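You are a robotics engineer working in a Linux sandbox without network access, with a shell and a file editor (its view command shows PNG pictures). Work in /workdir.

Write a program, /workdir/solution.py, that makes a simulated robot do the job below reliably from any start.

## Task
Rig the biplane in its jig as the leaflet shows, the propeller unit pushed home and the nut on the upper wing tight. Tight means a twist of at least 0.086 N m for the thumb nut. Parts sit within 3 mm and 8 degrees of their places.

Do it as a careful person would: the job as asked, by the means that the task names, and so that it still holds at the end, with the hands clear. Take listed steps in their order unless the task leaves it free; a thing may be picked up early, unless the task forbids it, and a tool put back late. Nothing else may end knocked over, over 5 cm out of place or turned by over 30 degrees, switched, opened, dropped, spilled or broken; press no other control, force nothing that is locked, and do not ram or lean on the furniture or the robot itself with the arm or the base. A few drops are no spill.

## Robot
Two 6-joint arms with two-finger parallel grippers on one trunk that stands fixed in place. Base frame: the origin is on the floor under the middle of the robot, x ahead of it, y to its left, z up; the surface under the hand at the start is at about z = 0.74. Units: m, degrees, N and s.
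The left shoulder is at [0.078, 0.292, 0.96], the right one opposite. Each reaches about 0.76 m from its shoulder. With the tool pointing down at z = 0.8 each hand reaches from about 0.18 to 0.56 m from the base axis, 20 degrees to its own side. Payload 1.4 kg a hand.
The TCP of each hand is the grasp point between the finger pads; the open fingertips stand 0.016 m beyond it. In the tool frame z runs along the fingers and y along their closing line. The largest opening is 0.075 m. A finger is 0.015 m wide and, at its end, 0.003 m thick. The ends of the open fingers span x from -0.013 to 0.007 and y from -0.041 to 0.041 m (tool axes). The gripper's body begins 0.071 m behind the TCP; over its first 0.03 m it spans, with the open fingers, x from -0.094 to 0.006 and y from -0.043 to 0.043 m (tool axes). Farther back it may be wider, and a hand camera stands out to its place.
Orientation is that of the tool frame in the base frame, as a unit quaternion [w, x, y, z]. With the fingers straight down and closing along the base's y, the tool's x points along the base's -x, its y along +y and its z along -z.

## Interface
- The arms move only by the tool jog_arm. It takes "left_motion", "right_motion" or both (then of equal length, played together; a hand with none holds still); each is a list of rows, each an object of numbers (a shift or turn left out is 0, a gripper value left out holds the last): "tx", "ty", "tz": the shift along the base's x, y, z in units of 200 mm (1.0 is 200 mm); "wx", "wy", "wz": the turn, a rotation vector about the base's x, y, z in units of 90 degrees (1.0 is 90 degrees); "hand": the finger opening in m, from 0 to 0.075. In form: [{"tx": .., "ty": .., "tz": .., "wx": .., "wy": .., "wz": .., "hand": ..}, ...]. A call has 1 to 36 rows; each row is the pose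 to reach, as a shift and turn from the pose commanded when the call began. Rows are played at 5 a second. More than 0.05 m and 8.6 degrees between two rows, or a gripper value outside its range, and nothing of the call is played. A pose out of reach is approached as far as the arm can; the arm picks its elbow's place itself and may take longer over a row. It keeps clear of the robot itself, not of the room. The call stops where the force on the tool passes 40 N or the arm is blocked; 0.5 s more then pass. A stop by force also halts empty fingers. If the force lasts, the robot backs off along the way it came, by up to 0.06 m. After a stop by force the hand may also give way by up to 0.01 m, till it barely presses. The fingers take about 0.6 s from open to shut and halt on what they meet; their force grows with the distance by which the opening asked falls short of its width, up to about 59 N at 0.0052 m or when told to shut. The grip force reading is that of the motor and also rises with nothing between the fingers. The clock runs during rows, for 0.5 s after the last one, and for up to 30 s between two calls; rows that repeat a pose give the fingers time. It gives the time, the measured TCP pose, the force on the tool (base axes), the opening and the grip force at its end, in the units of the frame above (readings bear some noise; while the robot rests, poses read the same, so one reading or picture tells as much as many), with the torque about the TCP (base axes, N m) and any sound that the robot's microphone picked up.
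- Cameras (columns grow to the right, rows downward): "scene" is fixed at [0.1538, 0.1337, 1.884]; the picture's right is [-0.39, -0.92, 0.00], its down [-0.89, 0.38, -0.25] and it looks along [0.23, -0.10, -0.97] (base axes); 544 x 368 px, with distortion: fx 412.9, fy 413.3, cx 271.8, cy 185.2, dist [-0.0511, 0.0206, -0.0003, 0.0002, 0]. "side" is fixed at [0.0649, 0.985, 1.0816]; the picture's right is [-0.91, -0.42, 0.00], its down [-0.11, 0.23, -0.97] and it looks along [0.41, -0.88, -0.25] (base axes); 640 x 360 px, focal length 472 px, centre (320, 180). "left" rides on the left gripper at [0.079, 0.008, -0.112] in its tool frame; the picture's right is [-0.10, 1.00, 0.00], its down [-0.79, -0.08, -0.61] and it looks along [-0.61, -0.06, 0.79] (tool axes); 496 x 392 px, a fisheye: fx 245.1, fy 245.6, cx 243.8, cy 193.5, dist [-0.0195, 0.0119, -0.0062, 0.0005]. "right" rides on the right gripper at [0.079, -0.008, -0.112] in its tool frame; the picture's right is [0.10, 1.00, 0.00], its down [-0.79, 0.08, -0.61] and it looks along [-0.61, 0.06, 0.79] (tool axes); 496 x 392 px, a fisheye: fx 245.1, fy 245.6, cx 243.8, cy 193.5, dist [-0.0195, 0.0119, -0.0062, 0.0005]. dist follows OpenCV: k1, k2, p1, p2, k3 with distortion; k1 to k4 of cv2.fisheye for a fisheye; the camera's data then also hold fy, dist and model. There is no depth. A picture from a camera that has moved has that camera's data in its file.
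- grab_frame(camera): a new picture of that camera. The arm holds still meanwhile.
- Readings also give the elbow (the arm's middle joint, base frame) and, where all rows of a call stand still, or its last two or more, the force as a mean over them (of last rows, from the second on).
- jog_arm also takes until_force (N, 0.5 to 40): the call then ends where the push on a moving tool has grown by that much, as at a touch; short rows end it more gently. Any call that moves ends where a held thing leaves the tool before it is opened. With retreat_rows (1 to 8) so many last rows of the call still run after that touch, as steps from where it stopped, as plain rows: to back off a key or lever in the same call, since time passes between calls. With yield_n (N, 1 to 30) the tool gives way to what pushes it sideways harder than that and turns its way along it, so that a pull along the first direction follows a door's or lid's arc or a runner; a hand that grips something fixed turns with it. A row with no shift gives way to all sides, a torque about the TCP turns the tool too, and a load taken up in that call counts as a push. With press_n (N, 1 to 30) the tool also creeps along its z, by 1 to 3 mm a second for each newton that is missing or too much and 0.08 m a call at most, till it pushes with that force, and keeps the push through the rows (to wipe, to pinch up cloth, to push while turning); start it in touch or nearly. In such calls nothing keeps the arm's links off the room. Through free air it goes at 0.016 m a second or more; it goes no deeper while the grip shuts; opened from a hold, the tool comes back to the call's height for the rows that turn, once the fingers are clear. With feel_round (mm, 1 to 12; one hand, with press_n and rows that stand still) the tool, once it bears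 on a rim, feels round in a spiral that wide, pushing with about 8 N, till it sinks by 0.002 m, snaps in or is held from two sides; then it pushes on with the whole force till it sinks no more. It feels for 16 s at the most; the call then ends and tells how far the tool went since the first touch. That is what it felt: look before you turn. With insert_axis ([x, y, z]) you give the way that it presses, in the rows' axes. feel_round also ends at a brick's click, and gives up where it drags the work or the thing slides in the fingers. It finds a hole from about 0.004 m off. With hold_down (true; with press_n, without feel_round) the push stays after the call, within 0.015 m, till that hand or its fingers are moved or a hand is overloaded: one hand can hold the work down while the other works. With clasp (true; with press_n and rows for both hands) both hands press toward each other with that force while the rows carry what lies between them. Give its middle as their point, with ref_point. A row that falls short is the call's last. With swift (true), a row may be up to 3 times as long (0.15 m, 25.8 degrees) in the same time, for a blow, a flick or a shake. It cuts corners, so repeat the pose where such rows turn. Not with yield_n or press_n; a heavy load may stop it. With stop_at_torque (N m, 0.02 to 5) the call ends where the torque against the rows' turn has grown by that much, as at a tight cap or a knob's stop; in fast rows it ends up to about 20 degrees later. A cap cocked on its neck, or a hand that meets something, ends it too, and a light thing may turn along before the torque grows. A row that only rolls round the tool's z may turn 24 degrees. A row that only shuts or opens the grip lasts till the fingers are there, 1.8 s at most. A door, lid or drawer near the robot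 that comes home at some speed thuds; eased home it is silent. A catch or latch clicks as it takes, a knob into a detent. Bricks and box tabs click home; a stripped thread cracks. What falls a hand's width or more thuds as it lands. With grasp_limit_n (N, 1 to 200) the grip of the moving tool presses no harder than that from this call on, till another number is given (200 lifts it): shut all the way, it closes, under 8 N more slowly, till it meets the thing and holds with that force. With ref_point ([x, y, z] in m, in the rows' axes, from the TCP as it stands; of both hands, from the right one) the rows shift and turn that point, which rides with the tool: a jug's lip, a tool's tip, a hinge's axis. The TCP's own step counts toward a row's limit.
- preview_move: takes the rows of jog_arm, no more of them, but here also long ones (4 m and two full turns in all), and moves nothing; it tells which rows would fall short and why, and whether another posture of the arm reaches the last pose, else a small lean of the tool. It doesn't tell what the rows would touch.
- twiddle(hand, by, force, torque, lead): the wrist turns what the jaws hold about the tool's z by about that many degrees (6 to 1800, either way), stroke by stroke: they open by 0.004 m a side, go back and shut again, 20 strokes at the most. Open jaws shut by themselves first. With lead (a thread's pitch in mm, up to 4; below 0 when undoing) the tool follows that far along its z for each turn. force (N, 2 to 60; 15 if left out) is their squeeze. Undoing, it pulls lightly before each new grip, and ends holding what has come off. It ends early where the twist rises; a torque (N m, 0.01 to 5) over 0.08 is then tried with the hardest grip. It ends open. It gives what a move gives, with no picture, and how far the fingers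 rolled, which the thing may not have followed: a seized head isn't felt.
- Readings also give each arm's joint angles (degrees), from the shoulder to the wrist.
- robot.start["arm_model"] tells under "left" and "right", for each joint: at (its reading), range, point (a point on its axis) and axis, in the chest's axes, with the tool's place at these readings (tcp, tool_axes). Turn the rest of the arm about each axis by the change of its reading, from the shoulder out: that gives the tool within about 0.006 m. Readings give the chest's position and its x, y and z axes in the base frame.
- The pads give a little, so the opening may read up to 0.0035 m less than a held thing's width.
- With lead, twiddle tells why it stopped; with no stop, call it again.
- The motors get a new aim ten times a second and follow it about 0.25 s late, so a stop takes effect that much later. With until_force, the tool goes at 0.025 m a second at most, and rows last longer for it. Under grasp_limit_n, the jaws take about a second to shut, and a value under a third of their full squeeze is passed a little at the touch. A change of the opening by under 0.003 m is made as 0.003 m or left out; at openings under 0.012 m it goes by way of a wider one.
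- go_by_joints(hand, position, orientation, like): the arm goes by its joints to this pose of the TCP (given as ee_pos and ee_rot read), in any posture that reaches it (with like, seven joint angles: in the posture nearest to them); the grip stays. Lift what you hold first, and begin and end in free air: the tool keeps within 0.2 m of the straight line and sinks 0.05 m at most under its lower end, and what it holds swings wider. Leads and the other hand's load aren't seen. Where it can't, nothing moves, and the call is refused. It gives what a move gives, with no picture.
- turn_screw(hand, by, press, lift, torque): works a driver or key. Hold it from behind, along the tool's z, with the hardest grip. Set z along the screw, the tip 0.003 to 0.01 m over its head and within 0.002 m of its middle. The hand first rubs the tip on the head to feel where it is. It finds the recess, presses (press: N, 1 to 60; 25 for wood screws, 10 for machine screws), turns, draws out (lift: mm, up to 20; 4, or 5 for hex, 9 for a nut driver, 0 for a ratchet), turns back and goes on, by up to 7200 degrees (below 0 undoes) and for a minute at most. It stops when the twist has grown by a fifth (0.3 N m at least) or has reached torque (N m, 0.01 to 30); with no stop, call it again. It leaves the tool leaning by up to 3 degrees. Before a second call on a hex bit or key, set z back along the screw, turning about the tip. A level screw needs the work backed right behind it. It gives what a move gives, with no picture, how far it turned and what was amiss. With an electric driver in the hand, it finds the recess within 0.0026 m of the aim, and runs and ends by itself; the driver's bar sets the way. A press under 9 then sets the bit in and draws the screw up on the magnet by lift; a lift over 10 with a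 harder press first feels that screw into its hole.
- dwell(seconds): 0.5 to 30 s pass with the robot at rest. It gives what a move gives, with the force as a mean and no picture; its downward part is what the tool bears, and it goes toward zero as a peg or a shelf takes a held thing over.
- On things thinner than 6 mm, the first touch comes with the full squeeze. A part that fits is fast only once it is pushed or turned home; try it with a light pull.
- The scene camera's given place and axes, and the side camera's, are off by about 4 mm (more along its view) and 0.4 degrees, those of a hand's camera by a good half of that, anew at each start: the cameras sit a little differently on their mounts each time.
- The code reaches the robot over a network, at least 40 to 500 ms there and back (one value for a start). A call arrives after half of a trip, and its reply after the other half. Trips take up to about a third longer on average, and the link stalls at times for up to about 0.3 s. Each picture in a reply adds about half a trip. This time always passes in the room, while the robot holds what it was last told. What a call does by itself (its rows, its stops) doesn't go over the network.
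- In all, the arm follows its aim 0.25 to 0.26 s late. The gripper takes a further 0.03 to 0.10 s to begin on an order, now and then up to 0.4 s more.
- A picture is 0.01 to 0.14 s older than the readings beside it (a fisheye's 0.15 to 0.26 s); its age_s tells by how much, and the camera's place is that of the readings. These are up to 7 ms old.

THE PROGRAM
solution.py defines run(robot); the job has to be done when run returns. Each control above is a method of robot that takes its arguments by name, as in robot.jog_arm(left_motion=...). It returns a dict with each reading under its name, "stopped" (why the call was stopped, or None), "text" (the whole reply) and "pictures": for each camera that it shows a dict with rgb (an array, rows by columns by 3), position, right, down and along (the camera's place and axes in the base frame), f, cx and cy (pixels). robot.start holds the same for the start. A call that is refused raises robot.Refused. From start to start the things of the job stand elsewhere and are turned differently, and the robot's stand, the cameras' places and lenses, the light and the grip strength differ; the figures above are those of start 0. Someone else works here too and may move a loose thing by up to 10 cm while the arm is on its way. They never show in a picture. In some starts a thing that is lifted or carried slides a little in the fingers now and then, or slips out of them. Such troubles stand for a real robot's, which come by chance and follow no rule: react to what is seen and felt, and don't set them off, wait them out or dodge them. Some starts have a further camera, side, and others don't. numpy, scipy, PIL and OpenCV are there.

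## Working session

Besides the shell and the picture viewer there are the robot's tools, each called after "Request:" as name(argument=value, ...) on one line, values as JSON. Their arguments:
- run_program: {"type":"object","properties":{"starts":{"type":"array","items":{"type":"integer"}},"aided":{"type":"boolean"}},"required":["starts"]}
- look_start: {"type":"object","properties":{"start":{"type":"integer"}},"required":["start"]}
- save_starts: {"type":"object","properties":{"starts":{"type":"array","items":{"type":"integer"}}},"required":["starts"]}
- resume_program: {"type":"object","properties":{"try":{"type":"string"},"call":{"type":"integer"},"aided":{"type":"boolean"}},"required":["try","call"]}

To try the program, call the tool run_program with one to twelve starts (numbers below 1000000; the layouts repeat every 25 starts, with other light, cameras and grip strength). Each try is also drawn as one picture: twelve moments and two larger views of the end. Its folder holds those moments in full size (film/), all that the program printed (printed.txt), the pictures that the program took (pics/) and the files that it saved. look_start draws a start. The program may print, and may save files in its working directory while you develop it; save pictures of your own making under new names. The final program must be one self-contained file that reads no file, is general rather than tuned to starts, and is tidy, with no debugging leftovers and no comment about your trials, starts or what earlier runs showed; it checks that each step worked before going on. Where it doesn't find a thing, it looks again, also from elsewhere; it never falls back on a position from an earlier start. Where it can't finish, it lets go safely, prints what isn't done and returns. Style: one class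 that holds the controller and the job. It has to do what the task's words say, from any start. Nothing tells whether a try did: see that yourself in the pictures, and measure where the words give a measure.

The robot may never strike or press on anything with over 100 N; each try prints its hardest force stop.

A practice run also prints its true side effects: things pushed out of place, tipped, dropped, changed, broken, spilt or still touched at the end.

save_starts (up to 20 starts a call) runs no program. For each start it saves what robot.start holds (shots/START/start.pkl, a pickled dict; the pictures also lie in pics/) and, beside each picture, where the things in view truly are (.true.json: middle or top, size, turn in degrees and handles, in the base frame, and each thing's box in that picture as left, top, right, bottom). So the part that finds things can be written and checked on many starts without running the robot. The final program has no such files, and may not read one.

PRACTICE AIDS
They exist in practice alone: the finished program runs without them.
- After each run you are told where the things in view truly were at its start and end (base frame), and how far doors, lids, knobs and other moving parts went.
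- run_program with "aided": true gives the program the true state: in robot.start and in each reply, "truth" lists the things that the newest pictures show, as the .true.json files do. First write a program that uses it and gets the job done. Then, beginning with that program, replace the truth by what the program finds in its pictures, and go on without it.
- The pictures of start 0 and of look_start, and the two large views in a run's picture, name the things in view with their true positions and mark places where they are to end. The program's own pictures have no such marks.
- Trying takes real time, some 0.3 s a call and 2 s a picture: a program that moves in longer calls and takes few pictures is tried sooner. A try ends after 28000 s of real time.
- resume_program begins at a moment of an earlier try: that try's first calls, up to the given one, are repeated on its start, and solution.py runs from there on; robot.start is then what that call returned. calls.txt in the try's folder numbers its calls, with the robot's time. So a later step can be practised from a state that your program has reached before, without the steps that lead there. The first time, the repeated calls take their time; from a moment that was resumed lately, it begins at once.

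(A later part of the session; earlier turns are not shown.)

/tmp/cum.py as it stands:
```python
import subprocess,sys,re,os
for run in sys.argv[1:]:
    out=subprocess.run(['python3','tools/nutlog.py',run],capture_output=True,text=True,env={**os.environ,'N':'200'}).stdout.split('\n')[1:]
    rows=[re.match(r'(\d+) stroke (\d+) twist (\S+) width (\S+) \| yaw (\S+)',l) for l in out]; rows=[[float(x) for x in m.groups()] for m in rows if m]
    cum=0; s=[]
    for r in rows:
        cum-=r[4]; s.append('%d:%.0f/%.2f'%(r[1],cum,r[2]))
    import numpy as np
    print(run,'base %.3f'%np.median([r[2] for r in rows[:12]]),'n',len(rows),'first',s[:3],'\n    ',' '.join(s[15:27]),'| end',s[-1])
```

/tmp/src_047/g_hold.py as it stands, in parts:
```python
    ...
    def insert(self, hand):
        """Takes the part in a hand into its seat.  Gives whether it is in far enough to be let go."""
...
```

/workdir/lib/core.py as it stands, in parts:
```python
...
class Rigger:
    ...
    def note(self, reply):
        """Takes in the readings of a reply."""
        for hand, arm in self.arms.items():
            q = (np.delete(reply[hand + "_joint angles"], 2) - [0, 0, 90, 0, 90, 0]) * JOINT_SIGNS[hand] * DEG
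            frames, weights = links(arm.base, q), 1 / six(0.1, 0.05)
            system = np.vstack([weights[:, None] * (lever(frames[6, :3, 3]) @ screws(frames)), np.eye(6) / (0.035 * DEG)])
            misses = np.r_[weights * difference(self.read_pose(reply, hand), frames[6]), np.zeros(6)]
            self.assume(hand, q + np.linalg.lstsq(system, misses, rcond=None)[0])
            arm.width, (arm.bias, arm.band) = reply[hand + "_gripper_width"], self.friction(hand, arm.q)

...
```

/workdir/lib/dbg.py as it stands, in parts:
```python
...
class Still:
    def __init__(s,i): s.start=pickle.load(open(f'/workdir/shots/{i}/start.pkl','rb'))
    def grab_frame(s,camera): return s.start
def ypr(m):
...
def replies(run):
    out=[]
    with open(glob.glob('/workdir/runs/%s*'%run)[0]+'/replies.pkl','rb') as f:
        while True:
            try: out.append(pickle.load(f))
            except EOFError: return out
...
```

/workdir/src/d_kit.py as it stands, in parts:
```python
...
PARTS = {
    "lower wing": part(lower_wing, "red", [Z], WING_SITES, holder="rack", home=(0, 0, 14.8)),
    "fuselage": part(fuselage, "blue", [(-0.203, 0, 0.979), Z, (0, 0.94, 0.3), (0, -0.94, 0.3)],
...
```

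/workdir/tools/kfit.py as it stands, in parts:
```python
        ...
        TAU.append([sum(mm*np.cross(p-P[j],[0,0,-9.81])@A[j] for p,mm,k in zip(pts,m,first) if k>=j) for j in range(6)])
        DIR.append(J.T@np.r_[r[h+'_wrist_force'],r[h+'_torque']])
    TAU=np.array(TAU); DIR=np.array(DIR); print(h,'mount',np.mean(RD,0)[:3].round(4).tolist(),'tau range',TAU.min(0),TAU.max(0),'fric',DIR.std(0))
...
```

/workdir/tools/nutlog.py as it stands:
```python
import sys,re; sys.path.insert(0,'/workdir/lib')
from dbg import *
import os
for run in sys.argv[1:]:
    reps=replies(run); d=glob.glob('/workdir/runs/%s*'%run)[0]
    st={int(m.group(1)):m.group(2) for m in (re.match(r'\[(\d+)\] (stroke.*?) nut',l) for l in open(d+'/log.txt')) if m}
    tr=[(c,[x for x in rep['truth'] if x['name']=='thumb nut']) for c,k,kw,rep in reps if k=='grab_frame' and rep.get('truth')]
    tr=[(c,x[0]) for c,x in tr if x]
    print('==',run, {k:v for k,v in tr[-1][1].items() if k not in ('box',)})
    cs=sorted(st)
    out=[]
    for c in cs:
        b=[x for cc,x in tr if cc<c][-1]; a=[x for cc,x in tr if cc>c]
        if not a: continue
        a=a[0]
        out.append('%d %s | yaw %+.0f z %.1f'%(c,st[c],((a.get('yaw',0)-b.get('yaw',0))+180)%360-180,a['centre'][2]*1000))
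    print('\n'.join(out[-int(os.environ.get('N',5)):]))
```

```bash
cd /workdir; export OMP_NUM_THREADS=1 OPENBLAS_NUM_THREADS=1; grep -E "stance|stroke" runs/047_start507/log.txt | cut -c1-140 | head -48; python3 /tmp/cum.py 047_start507 047_start515 047_start517 047_start511 047_start501 047_start506 047_start508 047_start510 047_start512 047_start519 047_start520 2>&1 | cut -c1-420
```

```text
[841] stance right [31.32 32.58 -1.56 50.99 -1.01 15.86]
[848] MARK stance clock 1476.8 cpu 272 23:29:23
[851] stroke 17 twist -0.035 width 18.4 nut [-0.91 -0.76 -7.81] tip [-0.58  0.04 -1.15]
[858] stroke 17 twist 0.030 width 18.6 nut [-0.5  -0.48 -7.62] tip [ 0.44  0.04 -0.17]
[865] stroke 17 twist -0.035 width 18.8 nut [-0.52 -0.28 -7.74] tip [ 0.15 -0.56  1.04]
[875] stroke 17 twist 0.014 width 17.9 nut [-0.76 -0.19 -7.99] tip [ 0.02  0.09 -1.43]
[881] stroke 17 twist -0.018 width 19.2 nut [-0.38 -0.04 -8.04] tip [-0.01 -0.47 -0.75]
[887] stroke 17 twist 0.014 width 17.9 nut [-0.24  0.12 -8.13] tip [-0.58  0.02  0.55]
[893] stroke 17 twist 0.026 width 19.0 nut [-0.44  0.17 -8.32] tip [-0.79 -0.27  0.19]
[904] stroke 17 twist 0.042 width 17.9 nut [-0.43  0.25 -8.44] tip [-1.19  0.33  1.23]
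[911] stroke 17 twist -0.017 width 19.0 nut [-0.61  0.33 -8.62] tip [-0.18 -0.33 -1.7 ]
[917] stroke 17 twist -0.023 width 18.4 nut [-0.17  0.32 -8.62] tip [-0.94 -0.26 -1.07]
[923] stroke 17 twist 0.008 width 18.6 nut [ 0.04  0.3  -8.64] tip [-0.09 -0.68 -0.09]
[930] stroke 17 twist 0.012 width 19.0 nut [-0.09  0.34 -8.7 ] tip [-0.04 -0.76  0.75]
[936] stroke 17 twist -0.047 width 17.9 nut [-0.31  0.31 -8.72] tip [-0.42 -0.47 -0.33]
[945] stroke 17 twist -0.016 width 18.8 nut [-0.08  0.37 -8.66] tip [ 0.25 -0.21  0.7 ]
[952] stroke 17 twist 0.041 width 18.8 nut [-0.35  0.11 -8.76] tip [-1.01 -0.21 -2.42]
[957] stroke 17 twist -0.003 width 18.1 nut [ 0.12  0.26 -8.63] tip [-0.45 -0.36 -1.26]
[963] stroke 17 twist 0.023 width 19.0 nut [ 0.55  0.22 -8.72] tip [ 0.35 -0.65 -0.23]
[969] stroke 17 twist 0.020 width 17.9 nut [ 0.32  0.33 -8.76] tip [-1.33 -0.13  0.45]
[980] stroke 17 twist 0.025 width 17.9 nut [-0.09  0.36 -8.8 ] tip [ 0.38 -0.33  1.57]
[987] stroke 17 twist -0.009 width 19.0 nut [-0.23  0.3  -8.95] tip [ 0.39 -0.81 -1.86]
[992] stroke 25 twist 0.012 width 18.2 nut [ 0.28  0.31 -8.73] tip [-0.91 -0.88  0.05]
[998] stroke 25 twist 0.014 width 18.6 nut [-0.1   0.28 -8.94] tip [0.69 0.58 0.42]
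[1005] stroke 25 twist 0.019 width 18.6 nut [-0.08  0.26 -9.03] tip [-0.72 -0.44  0.65]
[1011] stroke 25 twist -0.024 width 17.7 nut [-0.23  0.2  -9.07] tip [-0.55 -0.36  1.2 ]
[1018] stroke 25 twist 0.013 width 18.8 nut [-0.15  0.15 -9.02] tip [-1.97 -0.8   1.61]
[1029] stroke 25 twist 0.004 width 17.9 nut [-0.14  0.11 -8.99] tip [-0.19  0.45  2.18]
[1035] stroke 25 twist -0.007 width 18.8 nut [ 0.05  0.06 -9.09] tip [-1.36 -1.45  0.52]
[1041] stroke 25 twist -0.005 width 18.8 nut [-0.23  0.13 -9.03] tip [ 0.16 -0.01  1.07]
[1050] stroke 25 twist -0.006 width 17.9 nut [-0.23  0.04 -8.89] tip [-1.4  -0.63  1.66]
[1061] stroke 25 twist 0.048 width 17.9 nut [-0.09  0.01 -8.84] tip [ 0.56 -0.17  2.19]
[1068] stroke 25 twist 0.004 width 19.0 nut [-0.42  0.25 -8.93] tip [-0.79 -1.01 -1.02]
[1075] stroke 25 twist 0.020 width 19.0 nut [-0.05  0.14 -8.92] tip [ 0.8   0.34 -0.89]
[1082] stroke 25 twist 0.019 width 17.7 nut [-0.26  0.13 -8.81] tip [-0.86 -1.16 -0.1 ]
[1088] stroke 25 twist -0.006 width 17.9 nut [ 0.09  0.01 -8.75] tip [ 0.24 -0.62 -0.03]
[1094] stroke 25 twist 0.010 width 18.8 nut [-0.19  0.14 -8.7 ] tip [-0.65 -1.05  0.77]
[1102] stroke 25 twist -0.005 width 18.8 nut [-0.29  0.13 -8.6 ] tip [0.75 0.57 1.11]
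[1113] stroke 25 twist 0.006 width 17.7 nut [-0.25  0.02 -8.78] tip [-0.67 -1.    1.81]
[1124] stroke 25 twist -0.013 width 17.7 nut [-0.31  0.13 -8.74] tip [ 1.01 -0.01  2.28]
[1131] stroke 25 twist 0.008 width 19.0 nut [-0.34  0.19 -8.61] tip [-0.07 -1.32 -0.8 ]
[1137] stroke 25 twist -0.003 width 19.0 nut [-0.46  0.17 -8.78] tip [ 0.39  1.2  -0.67]
[1143] stroke 25 twist 0.023 width 17.9 nut [-0.09  0.05 -8.79] tip [-0.72 -0.74 -0.29]
[1149] stroke 25 twist 0.021 width 17.9 nut [-0.17 -0.03 -8.84] tip [1.15 0.48 0.09]
[1154] stroke 25 twist -0.002 width 19.0 nut [ 0.15 -0.23 -8.96] tip [-0.74 -0.58  0.36]
[1160] stroke 25 twist -0.005 width 18.8 nut [-0.01  0.18 -8.7 ] tip [0.03 0.49 0.9 ]
[1165] stroke 25 twist 0.007 width 17.9 nut [-0.22  0.16 -8.98] tip [-0.38 -0.31  1.22]
[1175] stance right [31.58 32.86 -2.03 51.24 -1.18 15.95]
047_start507 base 0.013 n 200 first ['25:39/0.00', '25:67/-0.01', '25:109/0.03'] 
     25:548/-0.01 25:589/0.02 25:611/0.01 25:653/0.03 25:700/0.01 25:746/0.01 25:788/-0.02 25:815/0.03 25:846/-0.02 25:874/0.00 25:915/-0.02 25:941/-0.01 | end 25:6908/-0.03
047_start515 base 0.023 n 45 first ['17:108/0.01', '17:216/0.00', '17:326/0.00'] 
     17:1711/0.06 17:1820/0.04 17:1921/0.03 17:2028/0.05 17:2135/0.04 25:2171/0.00 25:2197/-0.02 25:2237/0.03 25:2242/0.07 25:2256/0.05 25:2280/0.10 25:2292/0.17 | end 25:2376/7.14
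047_start517 base 0.017 n 10 first ['17:110/0.03', '17:217/-0.01', '17:326/0.01'] 
      | end 17:987/15.09
047_start511 base 0.009 n 23 first ['17:109/-0.00', '17:219/0.01', '17:328/0.02'] 
     17:1748/0.01 17:1858/0.02 17:1966/0.00 17:2075/0.01 17:2179/0.07 25:2204/0.05 25:2228/0.30 25:2236/0.35 | end 25:2236/0.35
047_start501 base 0.065 n 23 first ['17:108/0.08', '17:218/0.07', '17:322/0.05'] 
     17:1729/0.05 17:1838/0.05 17:1942/0.06 17:2051/0.04 17:2160/0.10 25:2188/0.19 25:2213/0.30 25:2228/0.35 | end 25:2228/0.35
047_start506 base 0.019 n 23 first ['17:110/0.01', '17:220/0.02', '17:329/0.02'] 
     17:1730/0.05 17:1839/-0.01 17:1948/0.01 17:2051/0.02 17:2159/0.06 25:2198/0.18 25:2213/0.14 25:2235/0.28 | end 25:2235/0.28
047_start508 base 0.038 n 23 first ['17:109/0.02', '17:219/0.04', '17:327/0.03'] 
     17:1736/0.05 17:1845/0.06 17:1953/0.09 17:2062/0.04 17:2168/0.10 25:2206/0.24 25:2215/0.27 25:2229/0.30 | end 25:2229/0.30
047_start510 base 0.049 n 25 first ['17:110/0.04', '17:215/0.04', '17:324/0.05'] 
     17:1741/0.02 17:1849/0.04 17:1959/0.00 17:2059/0.04 17:2167/0.11 25:2206/0.22 25:2212/0.04 25:2224/0.08 25:2232/0.29 25:2235/0.27 | end 25:2235/0.27
047_start512 base 0.004 n 23 first ['17:103/-0.01', '17:213/-0.02', '17:324/0.02'] 
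     17:1738/0.01 17:1847/0.03 17:1948/0.03 17:2057/0.05 17:2169/0.06 25:2192/0.18 25:2218/0.22 25:2233/0.31 | end 25:2233/0.31
047_start519 base 0.017 n 23 first ['17:110/0.02', '17:220/-0.01', '17:323/-0.01'] 
     17:1733/0.03 17:1845/0.01 17:1953/0.05 17:2062/0.06 17:2167/0.09 25:2189/0.17 25:2215/0.25 25:2228/0.31 | end 25:2228/0.31
047_start520 base 0.057 n 23 first ['17:109/0.06', '17:219/0.05', '17:325/0.06'] 
     17:1745/0.05 17:1854/0.03 17:1964/0.02 17:2073/0.09 17:2168/0.16 25:2197/0.11 25:2216/0.28 25:2229/0.35 | end 25:2229/0.35
```

```bash
cd /workdir; export OMP_NUM_THREADS=1 OPENBLAS_NUM_THREADS=1; awk -F'[][]' '$2>=905 && $2<=986' runs/047_start517/log.txt | cut -c1-190; cat tools/tr.py; python3 tools/tr.py 047_start517 "thumb nut" 880 1000
```

```text
[905]       nudge [ 0.    0.   -0.36  0.    0.21  0.  ] got [ 0.04  0.02 -0.02 -0.13  0.15  0.06]
[906]       nudge [ 0.    0.   -0.38  0.19  0.   -0.25] got [ 0.02 -0.09  0.19 -0.01  0.01 -0.21]
[907]       nudge [ 0.    0.   -0.38  0.   -0.13  0.19] got [ 0.   -0.04 -0.47 -0.06 -0.11  0.35]
[907] settle right True [-0.46 -0.65 -0.48 -0.29  0.12  0.37] in 5
[907] MARK stance clock 1602.7 cpu 268 23:31:11
[908] look right q 0.66 jig 83/0.71 tai 46/0.64 fin 30/0.77 LS 3/0.49 RS 14/0.52 UW 71/0.80 fus 102/0.64 pro 55/0.62 nut 29/0.47
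[910] stroke 17 twist 0.030 width 18.6 nut [ 0.21  0.19 -0.52] tip [-0.51  1.34 -1.6 ]
[913] look right q 0.66 jig 81/0.73 tai 46/0.63 fin 30/0.75 LS 3/0.41 RS 13/0.53 UW 73/0.77 fus 101/0.63 pro 52/0.66 nut 30/0.47
[914]       nudge [0.   0.   0.   0.   0.81 0.  ] got [-0.1  -0.12  0.4  -0.09  0.87 -0.01]
[916] stroke 17 twist -0.007 width 18.9 nut [-0.04  0.19 -0.66] tip [-0.72  0.89  0.47]
[919] look right q 0.64 jig 81/0.74 tai 47/0.65 fin 29/0.73 LS 3/0.42 RS 14/0.54 UW 68/0.78 fus 104/0.63 pro 55/0.52 nut 29/0.46
[920]       nudge [ 0.    0.    0.   -0.49  0.65  0.  ] got [-0.12 -0.11  0.34 -1.14  0.62  0.01]
[921]       nudge [0.   0.   0.   0.31 0.36 0.  ] got [ 0.02  0.   -0.05  0.35  0.28 -0.03]
[923] stroke 17 twist 0.013 width 18.9 nut [-0.02  0.08 -0.87] tip [ 0.12 -0.06 -1.25]
[926] look right q 0.64 jig 81/0.71 tai 49/0.65 fin 29/0.76 LS 3/0.55 RS 13/0.63 UW 74/0.77 fus 102/0.64 pro 51/0.48 nut 30/0.45
[927]       nudge [0.   0.   0.   0.39 0.65 0.  ] got [-0.08 -0.07  0.18  0.14  0.71  0.03]
[929] stroke 17 twist 0.039 width 18.3 nut [ 0.02  0.07 -0.99] tip [ 0.21  0.17 -2.12]
[932] look right q 0.65 jig 83/0.73 tai 48/0.69 fin 29/0.78 LS 3/0.52 RS 12/0.67 UW 74/0.77 fus 100/0.65 pro 51/0.45 nut 30/0.48
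[933]       nudge [0.   0.   0.44 0.   0.75 0.  ] got [-0.06  0.01  0.46  0.07  0.76 -0.03]
[935] stroke 17 twist 0.050 width 19.2 nut [-0.01  0.04 -1.13] tip [1.21 0.28 0.03]
[938] look right q 0.64 jig 80/0.72 tai 49/0.67 fin 29/0.74 LS 3/0.38 RS 10/0.48 UW 73/0.77 fus 100/0.65 pro 50/0.45 nut 30/0.42
[939]       nudge [0.   0.   0.   0.47 0.78 0.  ] got [-0.07 -0.05  0.12  0.96  0.86 -0.02]
[940]       nudge [ 0.    0.    0.   -0.53  0.14  0.  ] got [ 0.05  0.02 -0.08 -0.8  -0.01  0.05]
[941]       nudge [0.   0.   0.   0.31 0.   0.  ] got [ 0.04  0.02  0.29  0.   -0.01  0.06]
[943] stroke 17 twist 0.017 width 18.3 nut [-0.03  0.02 -1.28] tip [2.12 1.34 3.  ]
[946] refit tailplane 0.28 -> 0.58 [ 3.71 -2.43 -0.35  4.56  3.38 -3.07]
[946] reseat tailplane 0.58 0.58 [ 3.79 -1.93  0.33  3.71 -3.07 -1.39]
[946] refit fin 0.26 -> 0.73 [ 2.47 -1.8   0.29  8.71  0.51 -1.88]
[946] reseat fin 0.73 0.73 [ 2.16 -1.87 -0.01  2.14 -2.26 -0.55]
[946] refit right strut 0.02 -> 0.73 [-0.09  0.07  0.07  0.78  0.97 -0.16]
[946] refit upper wing 0.16 -> 0.76 [ 4.95 -0.73  4.85  2.42  2.44 -1.69]
[946] reseat upper wing 0.76 0.76 [ 4.67  0.06  5.44  4.65 -0.4   4.71  3.02 -0.1   2.76  6.31 -0.24  7.4 ]
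[946] refit fuselage 0.18 -> 0.58 [ 2.72  4.63  4.31  4.93  2.25 -2.15]
[946] reseat fuselage 0.58 0.58 [2.36 6.12 5.57 2.6  1.95 1.95]
[946] reseat propeller 0.24 0.62 [-1.58 -0.62  0.57 -1.28 -0.62  0.4 ]
[946] look right q 0.28 jig 81/0.68 tai 53/0.58 fin 29/0.73 RS 10/0.73 UW 74/0.76 fus 112/0.58 pro 59/0.62 nut 30/0.08
[947]       nudge [ 0.    0.   -0.49  0.24 -0.79  0.  ] got [-0.08 -0.09  0.08 -0.06 -0.8  -0.  ]
[948]       nudge [ 0.    0.   -0.47  0.23  0.27  0.  ] got [-0.   -0.01 -0.79  0.32  0.34  0.02]
[949]       nudge [0.   0.   0.   0.23 0.12 0.  ] got [-0.08 -0.07  0.24  0.35  0.22 -0.  ]
[950]       nudge [ 0.    0.    0.   -0.31  0.12  0.  ] got [-0.03 -0.02 -0.02 -0.14  0.03  0.  ]
[952] stroke 17 twist 0.016 width 19.2 nut [-0.04  0.02 -1.28] tip [-1.79  2.5   4.35]
[955] reseat tailplane 0.36 0.36 [ 3.   -0.47  0.75  2.93 -1.66 -0.81]
[955] reseat fin 0.61 0.61 [ 2.44 -0.63  0.43  2.43 -1.1   0.23]
[955] reseat upper wing 0.08 0.08 [4.17 0.69 6.34 4.15 0.2  5.6  2.46 0.51 3.7  5.86 0.38 8.25]
[955] refit fuselage 0.15 -> 0.65 [-0.75 -2.47 -1.17  5.62 -3.73 -0.67]
[955] reseat fuselage 0.65 0.65 [ 1.29  5.25  3.4   0.69 -1.69  5.8 ]
[955] refit propeller 0.30 -> 0.69 [ 0.02  0.31 -0.99 -1.32 -1.87  0.08]
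[955] look right q 0.59 jig 77/0.71 RS 9/0.01 tai 50/0.36 fin 33/0.61 UW 77/0.08 fus 97/0.65 pro 47/0.69 nut 32/0.08
[957]       nudge [0.   0.   0.   0.33 0.18 0.  ] got [-0.04  0.04 -0.13  0.39  0.1   0.01]
[959] stroke 17 twist 0.012 width 19.2 nut [-0.04  0.03 -1.27] tip [0.39 4.97 3.83]
[962] reseat tailplane 0.14 0.14 [ 2.89 -0.54  0.83  2.82 -1.7  -0.71]
[962] reseat fin 0.33 0.39 [-0.09  0.08 -0.   -0.09  0.1   0.09]
[962] reseat upper wing 0.15 0.35 [ 0.66 -0.84 -0.11  0.66 -0.81  0.11  0.72 -0.8   1.64  0.6  -0.85 -1.65]
[962] refit fuselage 0.20 -> 0.39 [-1.43 -3.12 -0.18 -4.44  2.41 -0.61]
[962] reseat fuselage 0.39 0.41 [-1.26  1.52  2.52 -0.96 -1.23 -1.06]
[962] refit propeller 0.22 -> 0.65 [ 0.05  0.38 -1.11 -4.82 -3.1  -3.22]
[962] look right q 0.35 jig 81/0.68 RS 19/0.01 fus 109/0.41 pro 52/0.65 tai 52/0.14 fin 30/0.39 UW 79/0.35 nut 32/0.07
[964]       nudge [ 0.    0.    0.68 -0.26  0.23  0.  ] got [-0.01 -0.22  0.58 -0.52  0.07  0.  ]
[965]       nudge [0.   0.   0.47 0.   0.19 0.  ] got [-0.15 -0.22  0.39 -0.29  0.02 -0.08]
[966]       nudge [0.   0.   0.49 0.   0.58 0.  ] got [ 0.01 -0.15  0.33 -0.28  0.3   0.06]
[967]       nudge [0.   0.   0.48 0.   0.25 0.  ] got [-0.04 -0.31  0.57 -0.44  0.07 -0.  ]
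[968]       nudge [0.   0.   0.49 0.   0.27 0.  ] got [ 0.01 -0.13  0.31 -0.27  0.07  0.01]
[970] stroke 17 twist 0.009 width 18.3 nut [-0.04  0.03 -1.28] tip [-7.06 -2.67  3.81]
[973] reseat tailplane 0.05 0.05 [ 2.91 -0.51  0.86  2.84 -1.67 -0.68]
[973] reseat fuselage 0.05 0.05 [-1.13  1.71  2.   -0.91 -1.51 -0.9 ]
[973] look right q 0.23 jig 80/0.34 fin 27/0.27 LS 6/0.45 fus 110/0.05 pro 56/0.10 tai 50/0.05 UW 72/0.12 nut 30/0.07
[976]       nudge [-0.28  0.    0.    0.62 -0.66  0.  ] got [-0.08 -0.03 -0.4   0.59 -0.03 -0.03]
[978]       nudge [ 0.    0.    0.   -0.17 -0.6   0.  ] got [ 0.04 -0.06 -0.01 -0.03 -0.92 -0.03]
[979]       nudge [ 0.    0.    0.45 -0.53  0.22  0.  ] got [-0.01  0.05  0.37 -0.1   0.39  0.  ]
[981] STOP jog_arm stopped in row 9 (right hand): the held thing left the tool; the commanded pose is now the measured one
[982] stroke 17 twist 15.086 width 0.0 nut [-0.04  0.03 -1.28] tip [-2.71  1.15  0.54]
[984] TROUBLE the fingers lost the nut
[984] MARK trouble clock 1806.0 cpu 276 23:36:03
"""tr.py run truthname : changes of the true pose"""
import sys; sys.path.insert(0,'/workdir/lib')
from dbg import *
run,name=sys.argv[1],sys.argv[2].replace('_',' '); last=None; lo,hi=(map(int,sys.argv[3:5]) if len(sys.argv)>3 else (0,99999))
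for c,k,kw,rep in replies(run):
    t=[x for x in (rep.get('truth') or []) if x.get('name')==name]
    if t and lo<=c<=hi:
        x=t[0]; s=np.r_[np.array(x['centre'])*1000,x.get('tilt',0)/4,x.get('yaw',0)/8]
        if last is None or np.abs(s-last).max()>1.2: print(c,np.round(s[:3],1),'tilt',x.get('tilt'),'yaw',x.get('yaw'),{k:v for k,v in x.items() if k not in('name','centre','tilt','yaw','box')} if last is None else ''); last=s
880 [452.  17. 865.] tilt 0 yaw -117.0 {'size': [0.02, 0.02, 0.013], 'foot_top_z': [0.858, 0.871]}
885 [452.  17. 862.] tilt 0 yaw -117.0 
886 [451.  16. 860.] tilt 0 yaw -117.0 
887 [451.  16. 857.] tilt 1 yaw -117.0 
892 [451.  15. 854.] tilt 1 yaw -118.0 
910 [450.  16. 853.] tilt 1 yaw 132.0 
916 [451.  16. 856.] tilt 1 yaw 24.0 
917 [452.  16. 853.] tilt 0 yaw 25.0 
923 [451.  16. 855.] tilt 0 yaw -85.0 
924 [451.  16. 853.] tilt 0 yaw -84.0 
929 [452.  16. 854.] tilt 0 yaw 169.0 
935 [451.  16. 852.] tilt 0 yaw 60.0 
943 [453.  17. 857.] tilt 1 yaw -52.0 
944 [458.  13. 857.] tilt 6 yaw -53.0 
951 [455.  10. 855.] tilt 10 yaw -53.0 
952 [448.  22. 859.] tilt 6 yaw -164.0 
953 [454.  21. 857.] tilt 1 yaw -161.0 
954 [450.   8. 854.] tilt 10 yaw -157.0 
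959 [449.  14. 860.] tilt 1 yaw 94.0 
960 [450.  19. 855.] tilt 7 yaw 99.0 
963 [451.  20. 857.] tilt 4 yaw 101.0 
967 [451.  22. 856.] tilt 6 yaw 102.0 
969 [454.  20. 857.] tilt 5 yaw 98.0 
970 [444.  16. 858.] tilt 3 yaw -12.0 
971 [440.  15. 857.] tilt 0 yaw -11.0 
972 [439.  13. 857.] tilt 1 yaw -11.0 
975 [438.  11. 857.] tilt 2 yaw -10.0 
976 [440.  12. 856.] tilt 0 yaw -10.0 
977 [442.  10. 857.] tilt 0 yaw -9.0 
978 [444.   8. 857.] tilt 0 yaw -9.0 
979 [442.   8. 856.] tilt 1 yaw -9.0 
980 [447.   7. 857.] tilt 0 yaw -8.0 
981 [439.   4. 857.] tilt 3 yaw -25.0 
983 [443.   4. 857.] tilt 0 yaw -25.0 
```

```bash
cd /workdir; export OMP_NUM_THREADS=1 OPENBLAS_NUM_THREADS=1; cat > /tmp/q1.py <<'EOF'
import sys; sys.path.insert(0,'/workdir/lib')
from dbg import *
run,hand,a,b=sys.argv[1],sys.argv[2],int(sys.argv[3]),int(sys.argv[4])
np.set_printoptions(precision=1,suppress=True,linewidth=200)
for c,k,kw,rep in replies(run):
    if a<=c<=b:
        if k=='grab_frame':
            t={x['name']:x for x in rep.get('truth',[])}
            print(c,'pic',kw['camera'],*[(n[:4],np.array(t[n]['centre'])*1000) for n in ('thumb nut','fuselage','lower wing') if n in t])
        else:
            rows=kw.get(hand+'_motion',[])
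            print(c,k,len(rows),'q',np.delete(rep[hand+'_joint angles'],2),'p',np.array(rep[hand+'_ee_pos'])*1000,'w %.1f'%(rep[hand+'_gripper_width']*1000),'F',np.array(rep[hand+'_wrist_force']),rep['stopped'] or '')
EOF
python3 /tmp/q1.py 047_start517 right 907 984
```

```text
907 jog_arm 2 q [ 40.2  56.8  45.3  66.7  83.  -36.5] p [449.9  21.6 867.4] w 31.9 F [ 0.2  0.4 -1.5] 
908 pic right ('thum', array([451.,  16., 853.])) ('fuse', array([503.,  15., 802.])) ('lowe', array([465.,  15., 790.]))
909 jog_arm 6 q [ 40.3  56.8  45.5  66.7  83.1 -36.5] p [448.7  21.6 866.6] w 18.6 F [3.3 1.9 1.2] 
910 jog_arm 29 q [38.4 56.8 45.4 71.5 99.2 70.2] p [447.   25.3 866.5] w 18.6 F [3.  4.3 1. ] 
911 jog_arm 2 q [38.5 56.8 45.4 71.5 99.3 70.2] p [446.6  25.6 866.4] w 31.6 F [0.3 0.3 0.8] 
912 jog_arm 29 q [ 40.   56.8  45.4  66.7  83.  -36.7] p [450.8  20.1 866.7] w 31.6 F [7.1 4.4 0.7] 
913 pic right ('thum', array([451.,  16., 853.])) ('fuse', array([503.,  15., 802.])) ('lowe', array([465.,  15., 790.]))
914 jog_arm 2 q [ 39.9  56.7  45.8  66.6  82.1 -36.7] p [448.9  20.7 865.9] w 31.6 F [-1.1 -1.9 -0.6] 
915 jog_arm 6 q [ 39.9  56.7  45.7  66.6  82.1 -36.7] p [448.9  21.1 866.1] w 19.2 F [4.9 3.5 0.5] 
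916 jog_arm 29 q [38.4 56.7 45.1 71.8 99.1 70.1] p [446.7  25.4 868.5] w 18.9 F [0.5 1.1 0.3] 
917 jog_arm 2 q [38.6 56.7 45.1 71.8 99.2 70.1] p [446.   25.9 868.4] w 31.9 F [-1.7 -1.5 -0.9] 
918 jog_arm 29 q [ 40.1  56.8  45.7  67.   83.1 -36.8] p [448.8  19.  865.7] w 31.9 F [3.4 2.1 0. ] 
919 pic right ('thum', array([452.,  16., 853.])) ('fuse', array([503.,  15., 802.])) ('lowe', array([465.,  15., 790.]))
920 jog_arm 2 q [ 40.   56.7  46.   65.8  82.5 -36.8] p [451.   21.8 865.3] w 31.9 F [-1.3 -1.2 -0.3] 
921 jog_arm 2 q [ 40.   56.7  46.   66.2  82.2 -36.8] p [449.5  21.8 865.4] w 31.9 F [2.6 2.7 0.6] 
922 jog_arm 6 q [ 40.   56.7  46.   66.2  82.3 -36.8] p [449.5  21.7 865.4] w 18.9 F [3.6 2.8 0.7] 
923 jog_arm 29 q [38.2 56.6 45.6 71.2 98.7 69.7] p [448.   24.6 867.1] w 18.9 F [-5.7 -3.4 -2. ] 
924 jog_arm 2 q [38.3 56.7 45.4 71.2 98.8 69.7] p [447.8  25.1 867.5] w 31.9 F [2.4 2.6 0.7] 
925 jog_arm 29 q [ 40.1  56.6  45.7  66.1  83.1 -37. ] p [451.8  21.5 867. ] w 31.9 F [1.9 0.9 0. ] 
926 pic right ('thum', array([451.,  16., 853.])) ('fuse', array([503.,  15., 802.])) ('lowe', array([465.,  15., 790.]))
927 jog_arm 2 q [ 40.   56.6  45.9  66.2  82.4 -37. ] p [449.9  21.8 866.7] w 31.9 F [-2.5 -2.2 -0.3] 
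928 jog_arm 6 q [ 40.   56.6  46.2  66.2  82.5 -37. ] p [449.1  20.9 865. ] w 18.3 F [0.9 0.3 0. ] 
929 jog_arm 29 q [38.3 56.6 45.9 71.  99.  69.9] p [447.3  24.6 866.1] w 18.3 F [-5.7 -4.  -3. ] 
930 jog_arm 2 q [38.4 56.6 45.7 71.1 99.2 70. ] p [447.4  25.4 866.6] w 32.2 F [3.2 2.7 0.8] 
931 jog_arm 29 q [ 40.1  56.5  45.5  66.5  83.3 -36.9] p [451.6  21.2 869.3] w 32.2 F [-3.2 -2.7 -1.5] 
932 pic right ('thum', array([451.,  15., 853.])) ('fuse', array([503.,  15., 802.])) ('lowe', array([465.,  15., 790.]))
933 jog_arm 2 q [ 40.1  56.5  45.9  66.5  82.5 -36.9] p [448.8  20.9 867. ] w 32.2 F [-5.5 -3.9 -1.9] 
934 jog_arm 6 q [ 40.1  56.5  45.4  66.6  82.6 -36.9] p [450.1  22.2 869.1] w 19.2 F [-4.1 -4.4 -0.2] 
935 jog_arm 29 q [38.4 56.6 45.5 71.3 99.4 69.9] p [447.9  24.7 868. ] w 19.2 F [-0.1 -0.6  0. ] 
936 jog_arm 2 q [38.5 56.6 45.4 71.3 99.5 69.9] p [447.8  25.  868.2] w 32.2 F [ 2.1  1.3 -0.2] 
937 jog_arm 29 q [ 40.   56.5  45.7  66.1  83.1 -36.9] p [452.1  21.7 868.2] w 32.2 F [ 1.9  1.8 -0.2] 
938 pic right ('thum', array([451.,  16., 852.])) ('fuse', array([503.,  15., 802.])) ('lowe', array([465.,  15., 790.]))
939 jog_arm 2 q [ 40.   56.5  45.8  67.   82.2 -36.9] p [447.4  20.1 867.8] w 32.2 F [-2.2 -1.1 -0.7] 
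940 jog_arm 2 q [ 40.   56.5  45.7  66.2  82.2 -36.8] p [449.9  22.8 868.1] w 32.2 F [3.9 2.6 0.6] 
941 jog_arm 2 q [ 40.1  56.5  46.   66.2  82.2 -36.8] p [448.8  22.3 866.6] w 32.2 F [ 3.3  1.4 -0.2] 
942 jog_arm 6 q [ 40.1  56.5  46.   66.2  82.2 -36.8] p [448.8  22.4 866.7] w 18.3 F [3.6 2.7 0.8] 
943 jog_arm 29 q [38.4 56.4 45.1 71.4 99.3 70.1] p [448.9  26.  871.1] w 18.3 F [-7.2 -5.7 -3. ] 
944 jog_arm 2 q [38.4 56.4 44.4 71.4 99.4 70.1] p [451.2  27.8 874.4] w 32.2 F [-2.4 -2.3 -0.6] 
945 jog_arm 29 q [ 40.   56.5  45.5  66.3  83.  -37. ] p [452.1  21.4 869.1] w 32.2 F [3.2 2.2 0.6] 
946 pic right ('thum', array([458.,  13., 857.])) ('fuse', array([507.,  16., 805.])) ('lowe', array([465.,  15., 790.]))
947 jog_arm 2 q [ 39.9  56.4  45.6  66.3  83.8 -37. ] p [454.1  19.1 869.5] w 32.2 F [-4.1 -3.1 -1.9] 
948 jog_arm 2 q [ 39.9  56.4  44.8  66.6  83.4 -37. ] p [454.9  21.1 873.2] w 32.2 F [5.1 3.8 1.6] 
949 jog_arm 2 q [ 39.8  56.3  45.   66.9  83.2 -37. ] p [453.1  19.5 872.5] w 32.2 F [-5.  -4.1 -2.4] 
950 jog_arm 2 q [ 39.8  56.3  45.   66.8  83.2 -37. ] p [453.7  19.8 872.8] w 32.2 F [-4.6 -4.1 -1.6] 
951 jog_arm 6 q [ 39.8  56.3  44.9  66.8  83.2 -37. ] p [453.8  19.8 873.1] w 19.5 F [-4.7 -2.5  0.3] 
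952 jog_arm 30 q [36.8 56.3 44.2 72.3 95.  70.9] p [450.4  25.7 877.3] w 19.2 F [2.7 2.9 0.9] 
953 jog_arm 2 q [36.8 56.2 44.3 72.3 94.9 70.9] p [450.1  25.9 877.5] w 32.2 F [-3.2 -1.5 -2.2] 
954 jog_arm 29 q [ 37.9  56.2  44.4  67.1  78.3 -36. ] p [455.6  18.8 876.5] w 32.2 F [-3.1 -3.1 -1.6] 
955 pic right ('thum', array([450.,   8., 854.])) ('fuse', array([504.,  13., 807.])) ('lowe', array([465.,  15., 790.]))
956 jog_arm 6 q [ 37.9  56.2  46.   67.3  78.1 -36. ] p [449.6  14.5 869.1] w 32.2 F [-3.8 -2.3 -0.2] 
957 jog_arm 2 q [ 37.9  56.3  45.9  67.7  78.  -36. ] p [448.7  13.7 869.4] w 32.2 F [3.8 2.7 1.4] 
958 jog_arm 6 q [ 37.8  56.2  45.9  67.7  78.  -36. ] p [448.8  13.5 869.4] w 19.5 F [ 2.3  0.3 -0.5] 
959 jog_arm 30 q [36.4 56.2 45.1 73.  94.3 72. ] p [447.   21.4 874.5] w 19.2 F [-0.9  0.1 -1.3] 
960 jog_arm 2 q [36.5 56.2 45.  73.  94.3 72. ] p [446.9  21.9 874.8] w 32.2 F [-0.9 -0.4 -1.5] 
961 jog_arm 29 q [ 37.4  56.2  45.1  67.8  77.6 -34.8] p [451.6  13.7 873.6] w 32.2 F [-0.2 -0.1  1.6] 
962 pic right ('thum', array([450.,  20., 855.])) ('fuse', array([502.,  10., 807.])) ('lowe', array([465.,  15., 790.]))
963 jog_arm 6 q [ 38.   56.2  45.6  65.6  76.8 -34.7] p [452.7  23.6 871.5] w 32.2 F [4.7 2.1 0.6] 
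964 jog_arm 2 q [ 38.   56.   46.2  65.1  76.7 -34.7] p [452.7  23.8 870.8] w 32.2 F [-2.5 -1.9  0.8] 
965 jog_arm 2 q [ 37.8  55.8  46.6  64.8  76.7 -34.8] p [453.5  22.8 870.9] w 32.2 F [-2.8 -2.  -0.4] 
966 jog_arm 2 q [ 37.8  55.6  46.9  64.5  76.4 -34.7] p [452.9  23.6 870.8] w 32.2 F [1.7 2.  1.6] 
967 jog_arm 2 q [ 37.8  55.3  47.5  64.1  76.3 -34.7] p [453.   23.5 870.9] w 32.2 F [-4.5 -3.5 -1.5] 
968 jog_arm 2 q [ 37.8  55.2  47.8  63.8  76.2 -34.7] p [452.8  23.7 870.7] w 32.2 F [-3.3 -2.4  0.9] 
969 jog_arm 6 q [ 37.8  55.1  47.8  64.   76.1 -34.7] p [451.7  24.  871.5] w 18.6 F [-5.8 -4.7 -0.6] 
970 jog_arm 29 q [38.8 55.3 46.7 72.2 99.3 72.2] p [441.1  25.2 873.1] w 18.3 F [0.6 1.3 0.8] 
971 jog_arm 2 q [38.9 55.3 46.7 71.7 99.3 72.2] p [441.9  27.  873.5] w 32.2 F [-0.5 -0.2 -1. ] 
972 jog_arm 29 q [ 40.4  55.2  46.9  63.6  82.2 -34.4] p [452.9  31.  874.3] w 32.2 F [-1.  -0.7 -0.4] 
973 pic right ('thum', array([439.,  13., 857.])) ('fuse', array([475., -24., 808.])) ('lowe', array([465.,  15., 791.]))
974 jog_arm 6 q [ 40.3  55.3  47.   63.7  82.2 -34.4] p [452.6  29.6 873.3] w 32.2 F [6.  7.1 2.4] 
975 jog_arm 6 q [ 40.5  55.2  47.8  63.6  82.5 -34.4] p [449.7  28.6 869.9] w 32.2 F [-5.7 -3.8 -2.6] 
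976 jog_arm 2 q [ 40.4  55.2  47.4  64.2  82.5 -34.4] p [449.5  27.4 871.8] w 32.2 F [-6.9 -4.9 -2.8] 
977 jog_arm 5 q [ 40.6  55.3  47.6  64.6  83.8 -34.4] p [448.3  24.6 870.2] w 32.2 F [ 0.  -0.3  0.2] 
978 jog_arm 2 q [ 40.7  55.2  47.6  64.6  84.7 -34.4] p [450.2  23.  870.9] w 32.2 F [-5.9 -4.7 -1.4] 
979 jog_arm 2 q [ 40.7  55.3  48.   64.5  84.3 -34.4] p [448.6  23.  868.7] w 32.2 F [-1.1 -1.   2.1] 
980 jog_arm 6 q [ 40.7  55.2  47.9  64.7  84.2 -34.4] p [448.   23.1 869.2] w 18.0 F [5.6 4.  2.6] 
981 jog_arm 29 q [ 40.   55.2  47.9  62.9  87.1 -12.3] p [447.6  24.4 870. ] w 0.0 F [-0.1  0.6 -0.9] stopped in row 9 (right hand): the held thing left the tool; the commanded pose is now the measured one
982 go_by_joints 0 q [ 40.1  55.2  47.9  62.9  87.  -11.6] p [446.5  25.6 869.9] w 0.0 F [0.3 0.3 0.6] 
983 jog_arm 2 q [ 40.2  55.2  47.9  62.9  87.  -11.6] p [446.3  25.8 870. ] w 31.9 F [-5.  -3.9 -1.8] 
984 jog_arm 10 q [ 40.2  56.   40.5  69.7  87.  -11.6] p [445.7  25.7 896.1] w 31.9 F [ 0.5  0.  -1.4] 
```

```bash
cd /workdir; export OMP_NUM_THREADS=1 OPENBLAS_NUM_THREADS=1; python3 /tmp/q1.py 047_start515 left 884 925 | cut -c1-150;  python3 tools/tr.py 047_start515 "fuselage" 880 1200 | cut -c1-60 | head -40; awk -F'[][]' '$2>=893 && $2<=925' runs/047_start515/log.txt | grep -v nudge | cut -c1-190
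```

```text
884 jog_arm 6 q [ 30.1  45.6  65.9  65.3 101.7  71.1] p [453.   63.8 865.3] w 19.2 F [-2.4  0.6 -0.3] 
885 jog_arm 29 q [ 31.7  45.6  65.8  60.9  84.2 -35.8] p [452.4  67.8 867. ] w 19.2 F [-3.3  2.4 -0.9] 
886 jog_arm 2 q [ 31.7  45.5  65.8  60.8  84.2 -35.8] p [452.6  67.9 867.2] w 32.3 F [ 1.8  0.1 -0.6] 
887 jog_arm 29 q [ 30.   45.6  65.8  65.  101.   71. ] p [453.7  62.3 866. ] w 32.3 F [ 0.7 -0.6  0.4] 
888 pic left ('thum', array([453.,  66., 853.])) ('fuse', array([504.,  65., 802.])) ('lowe', array([465.,  66., 790.]))
889 jog_arm 2 q [ 30.   45.6  65.7  65.6 101.3  71. ] p [452.3  64.  865.7] w 32.3 F [-3.1  1.3 -0.2] 
890 jog_arm 6 q [ 30.   45.6  65.7  65.5 101.3  71. ] p [452.6  64.  865.8] w 18.1 F [-2.9  0.9 -0.5] 
891 jog_arm 29 q [ 31.7  45.5  65.7  61.   84.2 -35.7] p [452.7  68.4 867.7] w 18.1 F [ 0.5 -1.   1.1] 
892 jog_arm 2 q [ 31.6  45.5  65.7  61.   84.2 -35.7] p [452.7  68.9 867.5] w 32.1 F [ 2.  -1.6  0.4] 
893 jog_arm 29 q [ 30.1  45.5  65.7  65.6 100.9  71.2] p [451.8  62.3 866.6] w 32.1 F [ 1.3 -0.4 -0.4] 
894 pic left ('thum', array([453.,  66., 853.])) ('fuse', array([504.,  65., 802.])) ('lowe', array([465.,  66., 790.]))
895 jog_arm 2 q [ 30.2  45.5  65.6  65.6 101.5  71.1] p [452.1  63.2 866.4] w 32.1 F [-1.9  0.7 -1.3] 
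896 jog_arm 2 q [ 30.2  45.5  65.7  65.6 101.8  71.1] p [452.7  64.  866.7] w 32.1 F [ 2.1 -1.3 -0.6] 
897 jog_arm 2 q [ 30.1  45.5  65.7  65.1 101.8  71.1] p [454.6  63.6 866.7] w 32.1 F [ 0.9 -0.9  0.4] 
898 jog_arm 2 q [ 30.1  45.6  65.7  65.2 101.5  71.1] p [453.8  62.7 866.2] w 32.1 F [-5.2  2.4 -0.6] 
899 jog_arm 2 q [ 30.1  45.6  65.2  65.6 101.7  71.1] p [454.4  63.4 868. ] w 32.1 F [-6.2  3.6 -1.7] 
900 jog_arm 2 q [ 30.1  45.6  66.5  64.9 101.5  71.1] p [451.4  64.4 862.6] w 32.1 F [-3.7  2.1 -1.2] 
901 jog_arm 6 q [ 30.1  45.5  66.4  64.9 101.6  71.1] p [451.7  64.  863.1] w 19.3 F [-2.   0.5  0. ] 
902 jog_arm 29 q [ 31.5  45.5  64.9  61.6  84.3 -35.9] p [454.3  68.5 870.6] w 19.3 F [-1.3  0.3 -0.5] 
903 jog_arm 2 q [ 31.4  45.6  64.9  61.6  84.2 -35.9] p [454.5  69.4 870.9] w 32.3 F [-2.9  1.1 -0.9] 
904 jog_arm 29 q [ 30.3  45.6  65.   66.1 101.8  71.2] p [453.3  62.6 869.4] w 32.3 F [ 0.3 -1.6  0.1] 
905 pic left ('thum', array([452.,  68., 857.])) ('fuse', array([501.,  51., 807.])) ('lowe', array([465.,  65., 790.]))
906 jog_arm 5 q [ 30.3  45.5  65.9  65.5 102.   71.2] p [451.7  63.7 865.7] w 32.3 F [ 3.5 -1.5  1.8] 
907 jog_arm 2 q [ 30.3  45.5  65.9  65.5 102.   71.2] p [451.8  63.6 865.8] w 32.3 F [ 1.7 -2.5  0.8] 
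908 jog_arm 2 q [ 30.3  45.5  65.9  65.4 102.1  71.2] p [452.6  64.4 865.9] w 32.3 F [ 3.2 -2.3  0.3] 
909 jog_arm 2 q [ 30.2  45.5  65.9  65.4 102.1  71.2] p [452.8  64.3 865.9] w 32.3 F [ 3.1 -2.4  1.5] 
910 jog_arm 2 q [ 30.2  45.5  65.9  65.3 101.9  71.2] p [452.8  63.6 865.8] w 32.3 F [ 0.3 -0.2  0. ] 
911 jog_arm 6 q [ 30.2  45.5  65.9  65.4 101.9  71.2] p [452.4  64.1 865.9] w 18.6 F [ 1.1 -1.4  0.9] 
912 jog_arm 29 q [ 31.6  45.5  65.8  61.2  84.7 -35.7] p [452.2  71.  867. ] w 18.6 F [-3.   2.5 -0.1] 
913 jog_arm 2 q [ 31.4  45.5  65.9  61.2  84.7 -35.6] p [452.9  72.1 867.2] w 31.6 F [-1.8  0.6  0.1] 
914 jog_arm 29 q [ 30.1  45.5  65.8  65.3 101.2  71.3] p [452.3  62.3 866.1] w 31.6 F [-4.5  1.7 -0.3] 
915 pic left ('thum', array([452.,  69., 857.])) ('fuse', array([501.,  52., 807.])) ('lowe', array([465.,  65., 790.]))
916 jog_arm 2 q [ 30.2  45.5  65.8  65.3 102.   71.3] p [453.6  64.3 866. ] w 31.6 F [ 0.8 -0.9 -0.1] 
917 jog_arm 6 q [ 30.1  45.5  65.9  65.4 101.9  71.3] p [453.3  64.7 866. ] w 18.7 F [ 2.1 -1.2  0.7] 
918 jog_arm 29 q [ 31.6  45.5  65.9  61.   84.3 -36. ] p [452.9  69.4 867.2] w 18.7 F [0.5 0.3 0. ] 
919 jog_arm 2 q [ 31.4  45.5  65.9  61.   84.2 -36. ] p [453.1  70.3 867.3] w 31.6 F [-0.7  1.1 -0.6] 
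920 jog_arm 29 q [ 30.2  45.5  65.8  65.4 101.1  71.3] p [451.9  62.1 866.3] w 31.6 F [-5.5  4.  -1.1] 
921 pic left ('thum', array([452.,  69., 857.])) ('fuse', array([501.,  52., 807.])) ('lowe', array([465.,  65., 790.]))
922 jog_arm 2 q [ 30.2  45.5  65.7  65.4 102.1  71.3] p [453.6  64.1 866.4] w 31.6 F [-2.1  0.8 -0.8] 
923 jog_arm 2 q [ 30.2  45.5  65.7  65.4 102.   71.3] p [453.6  63.8 866.5] w 31.6 F [-2.1  0.2 -0.6] 
924 jog_arm 2 q [ 30.1  45.5  65.9  64.8 102.   71.3] p [455.   63.5 865.7] w 31.6 F [ 2.1 -1.9  0.1] 
925 jog_arm 2 q [ 30.1  45.5  65.9  65.  101.8  71.3] p [454.2  63.4 865.8] w 31.6 F [-0.4 -1.1 -0.6] 
880 [504.  65. 802.] tilt 0 yaw -90.0 {'size': [0.07, 0.193,
902 [501.  50. 808.] tilt 2 yaw -110.0 
909 [501.  52. 807.] tilt 0 yaw -109.0 
945 [501.  50. 807.] tilt 1 yaw -112.0 
949 [501.  52. 807.] tilt 1 yaw -109.0 
970 [501.  51. 809.] tilt 1 yaw -112.0 
971 [501.  52. 807.] tilt 0 yaw -109.0 
1017 [502.  54. 807.] tilt 0 yaw -109.0 
1022 [501.  52. 808.] tilt 1 yaw -111.0 
1031 [502.  54. 807.] tilt 0 yaw -110.0 
1037 [502.  52. 807.] tilt 1 yaw -112.0 
1060 [500.  49. 808.] tilt 1 yaw -114.0 
1062 [501.  52. 807.] tilt 0 yaw -110.0 
1066 [500.  49. 808.] tilt 0 yaw -113.0 
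1074 [502.  53. 808.] tilt 0 yaw -106.0 
1075 [500.  49. 809.] tilt 1 yaw -115.0 
1077 [501.  52. 807.] tilt 0 yaw -110.0 
1082 [500.  50. 808.] tilt 1 yaw -112.0 
1090 [499.  48. 809.] tilt 0 yaw -115.0 
1091 [500.  50. 807.] tilt 1 yaw -113.0 
1108 [499.  48. 808.] tilt 0 yaw -115.0 
1109 [500.  50. 807.] tilt 1 yaw -113.0 
1117 [500.  48. 808.] tilt 1 yaw -114.0 
1119 [500.  50. 807.] tilt 0 yaw -111.0 
1122 [499.  47. 807.] tilt 1 yaw -115.0 
1124 [500.  50. 807.] tilt 0 yaw -110.0 
1129 [499.  46. 807.] tilt 1 yaw -115.0 
1131 [500.  48. 807.] tilt 0 yaw -111.0 
1135 [499.  46. 808.] tilt 0 yaw -114.0 
1136 [499.  48. 808.] tilt 0 yaw -112.0 
1139 [501.  49. 808.] tilt 0 yaw -109.0 
1140 [499.  47. 808.] tilt 1 yaw -113.0 
1142 [500.  49. 807.] tilt 0 yaw -110.0 
1146 [499.  47. 808.] tilt 1 yaw -112.0 
1148 [500.  49. 807.] tilt 0 yaw -110.0 
1151 [498.  45. 808.] tilt 0 yaw -115.0 
1152 [499.  47. 808.] tilt 0 yaw -113.0 
1163 [498.  44. 808.] tilt 0 yaw -115.0 
1164 [499.  46. 808.] tilt 0 yaw -113.0 
1169 [496.  40. 808.] tilt 1 yaw -117.0 
[894] look left q 0.61 jig 81/0.68 LW 62/0.47 tai 23/0.64 LS 5/0.28 RS 9/0.60 UW 112/0.71 fus 78/0.43 pro 92/0.70 pyl 5/0.43 nut 32/0.51
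[902] stroke 17 twist 0.007 width 19.3 nut [-0.26 -0.2  -1.06] tip [1.5  1.09 4.81]
[905] look left q 0.27 jig 77/0.43 LW 60/0.18 tai 24/0.40 LS 6/0.34 RS 9/0.06 UW 115/0.17 fus 78/0.05 pro 93/0.12 pyl 4/0.17 nut 32/0.05
[912] stroke 17 twist 0.046 width 18.6 nut [-0.26 -0.2  -1.06] tip [-0.67  3.59  1.18]
[915] look left q 0.26 jig 79/0.38 LW 63/0.16 tai 23/0.33 LS 5/0.20 RS 9/0.11 UW 113/0.18 fus 78/0.05 pro 93/0.11 pyl 4/0.10 nut 32/0.06
[918] stroke 17 twist -0.006 width 18.7 nut [-0.26 -0.2  -1.06] tip [-0.1   1.94  1.41]
[921] look left q 0.24 jig 79/0.33 LW 65/0.15 tai 23/0.34 LS 5/0.14 RS 8/0.06 UW 111/0.16 fus 78/0.05 pro 92/0.12 pyl 4/0.10 nut 32/0.06
```

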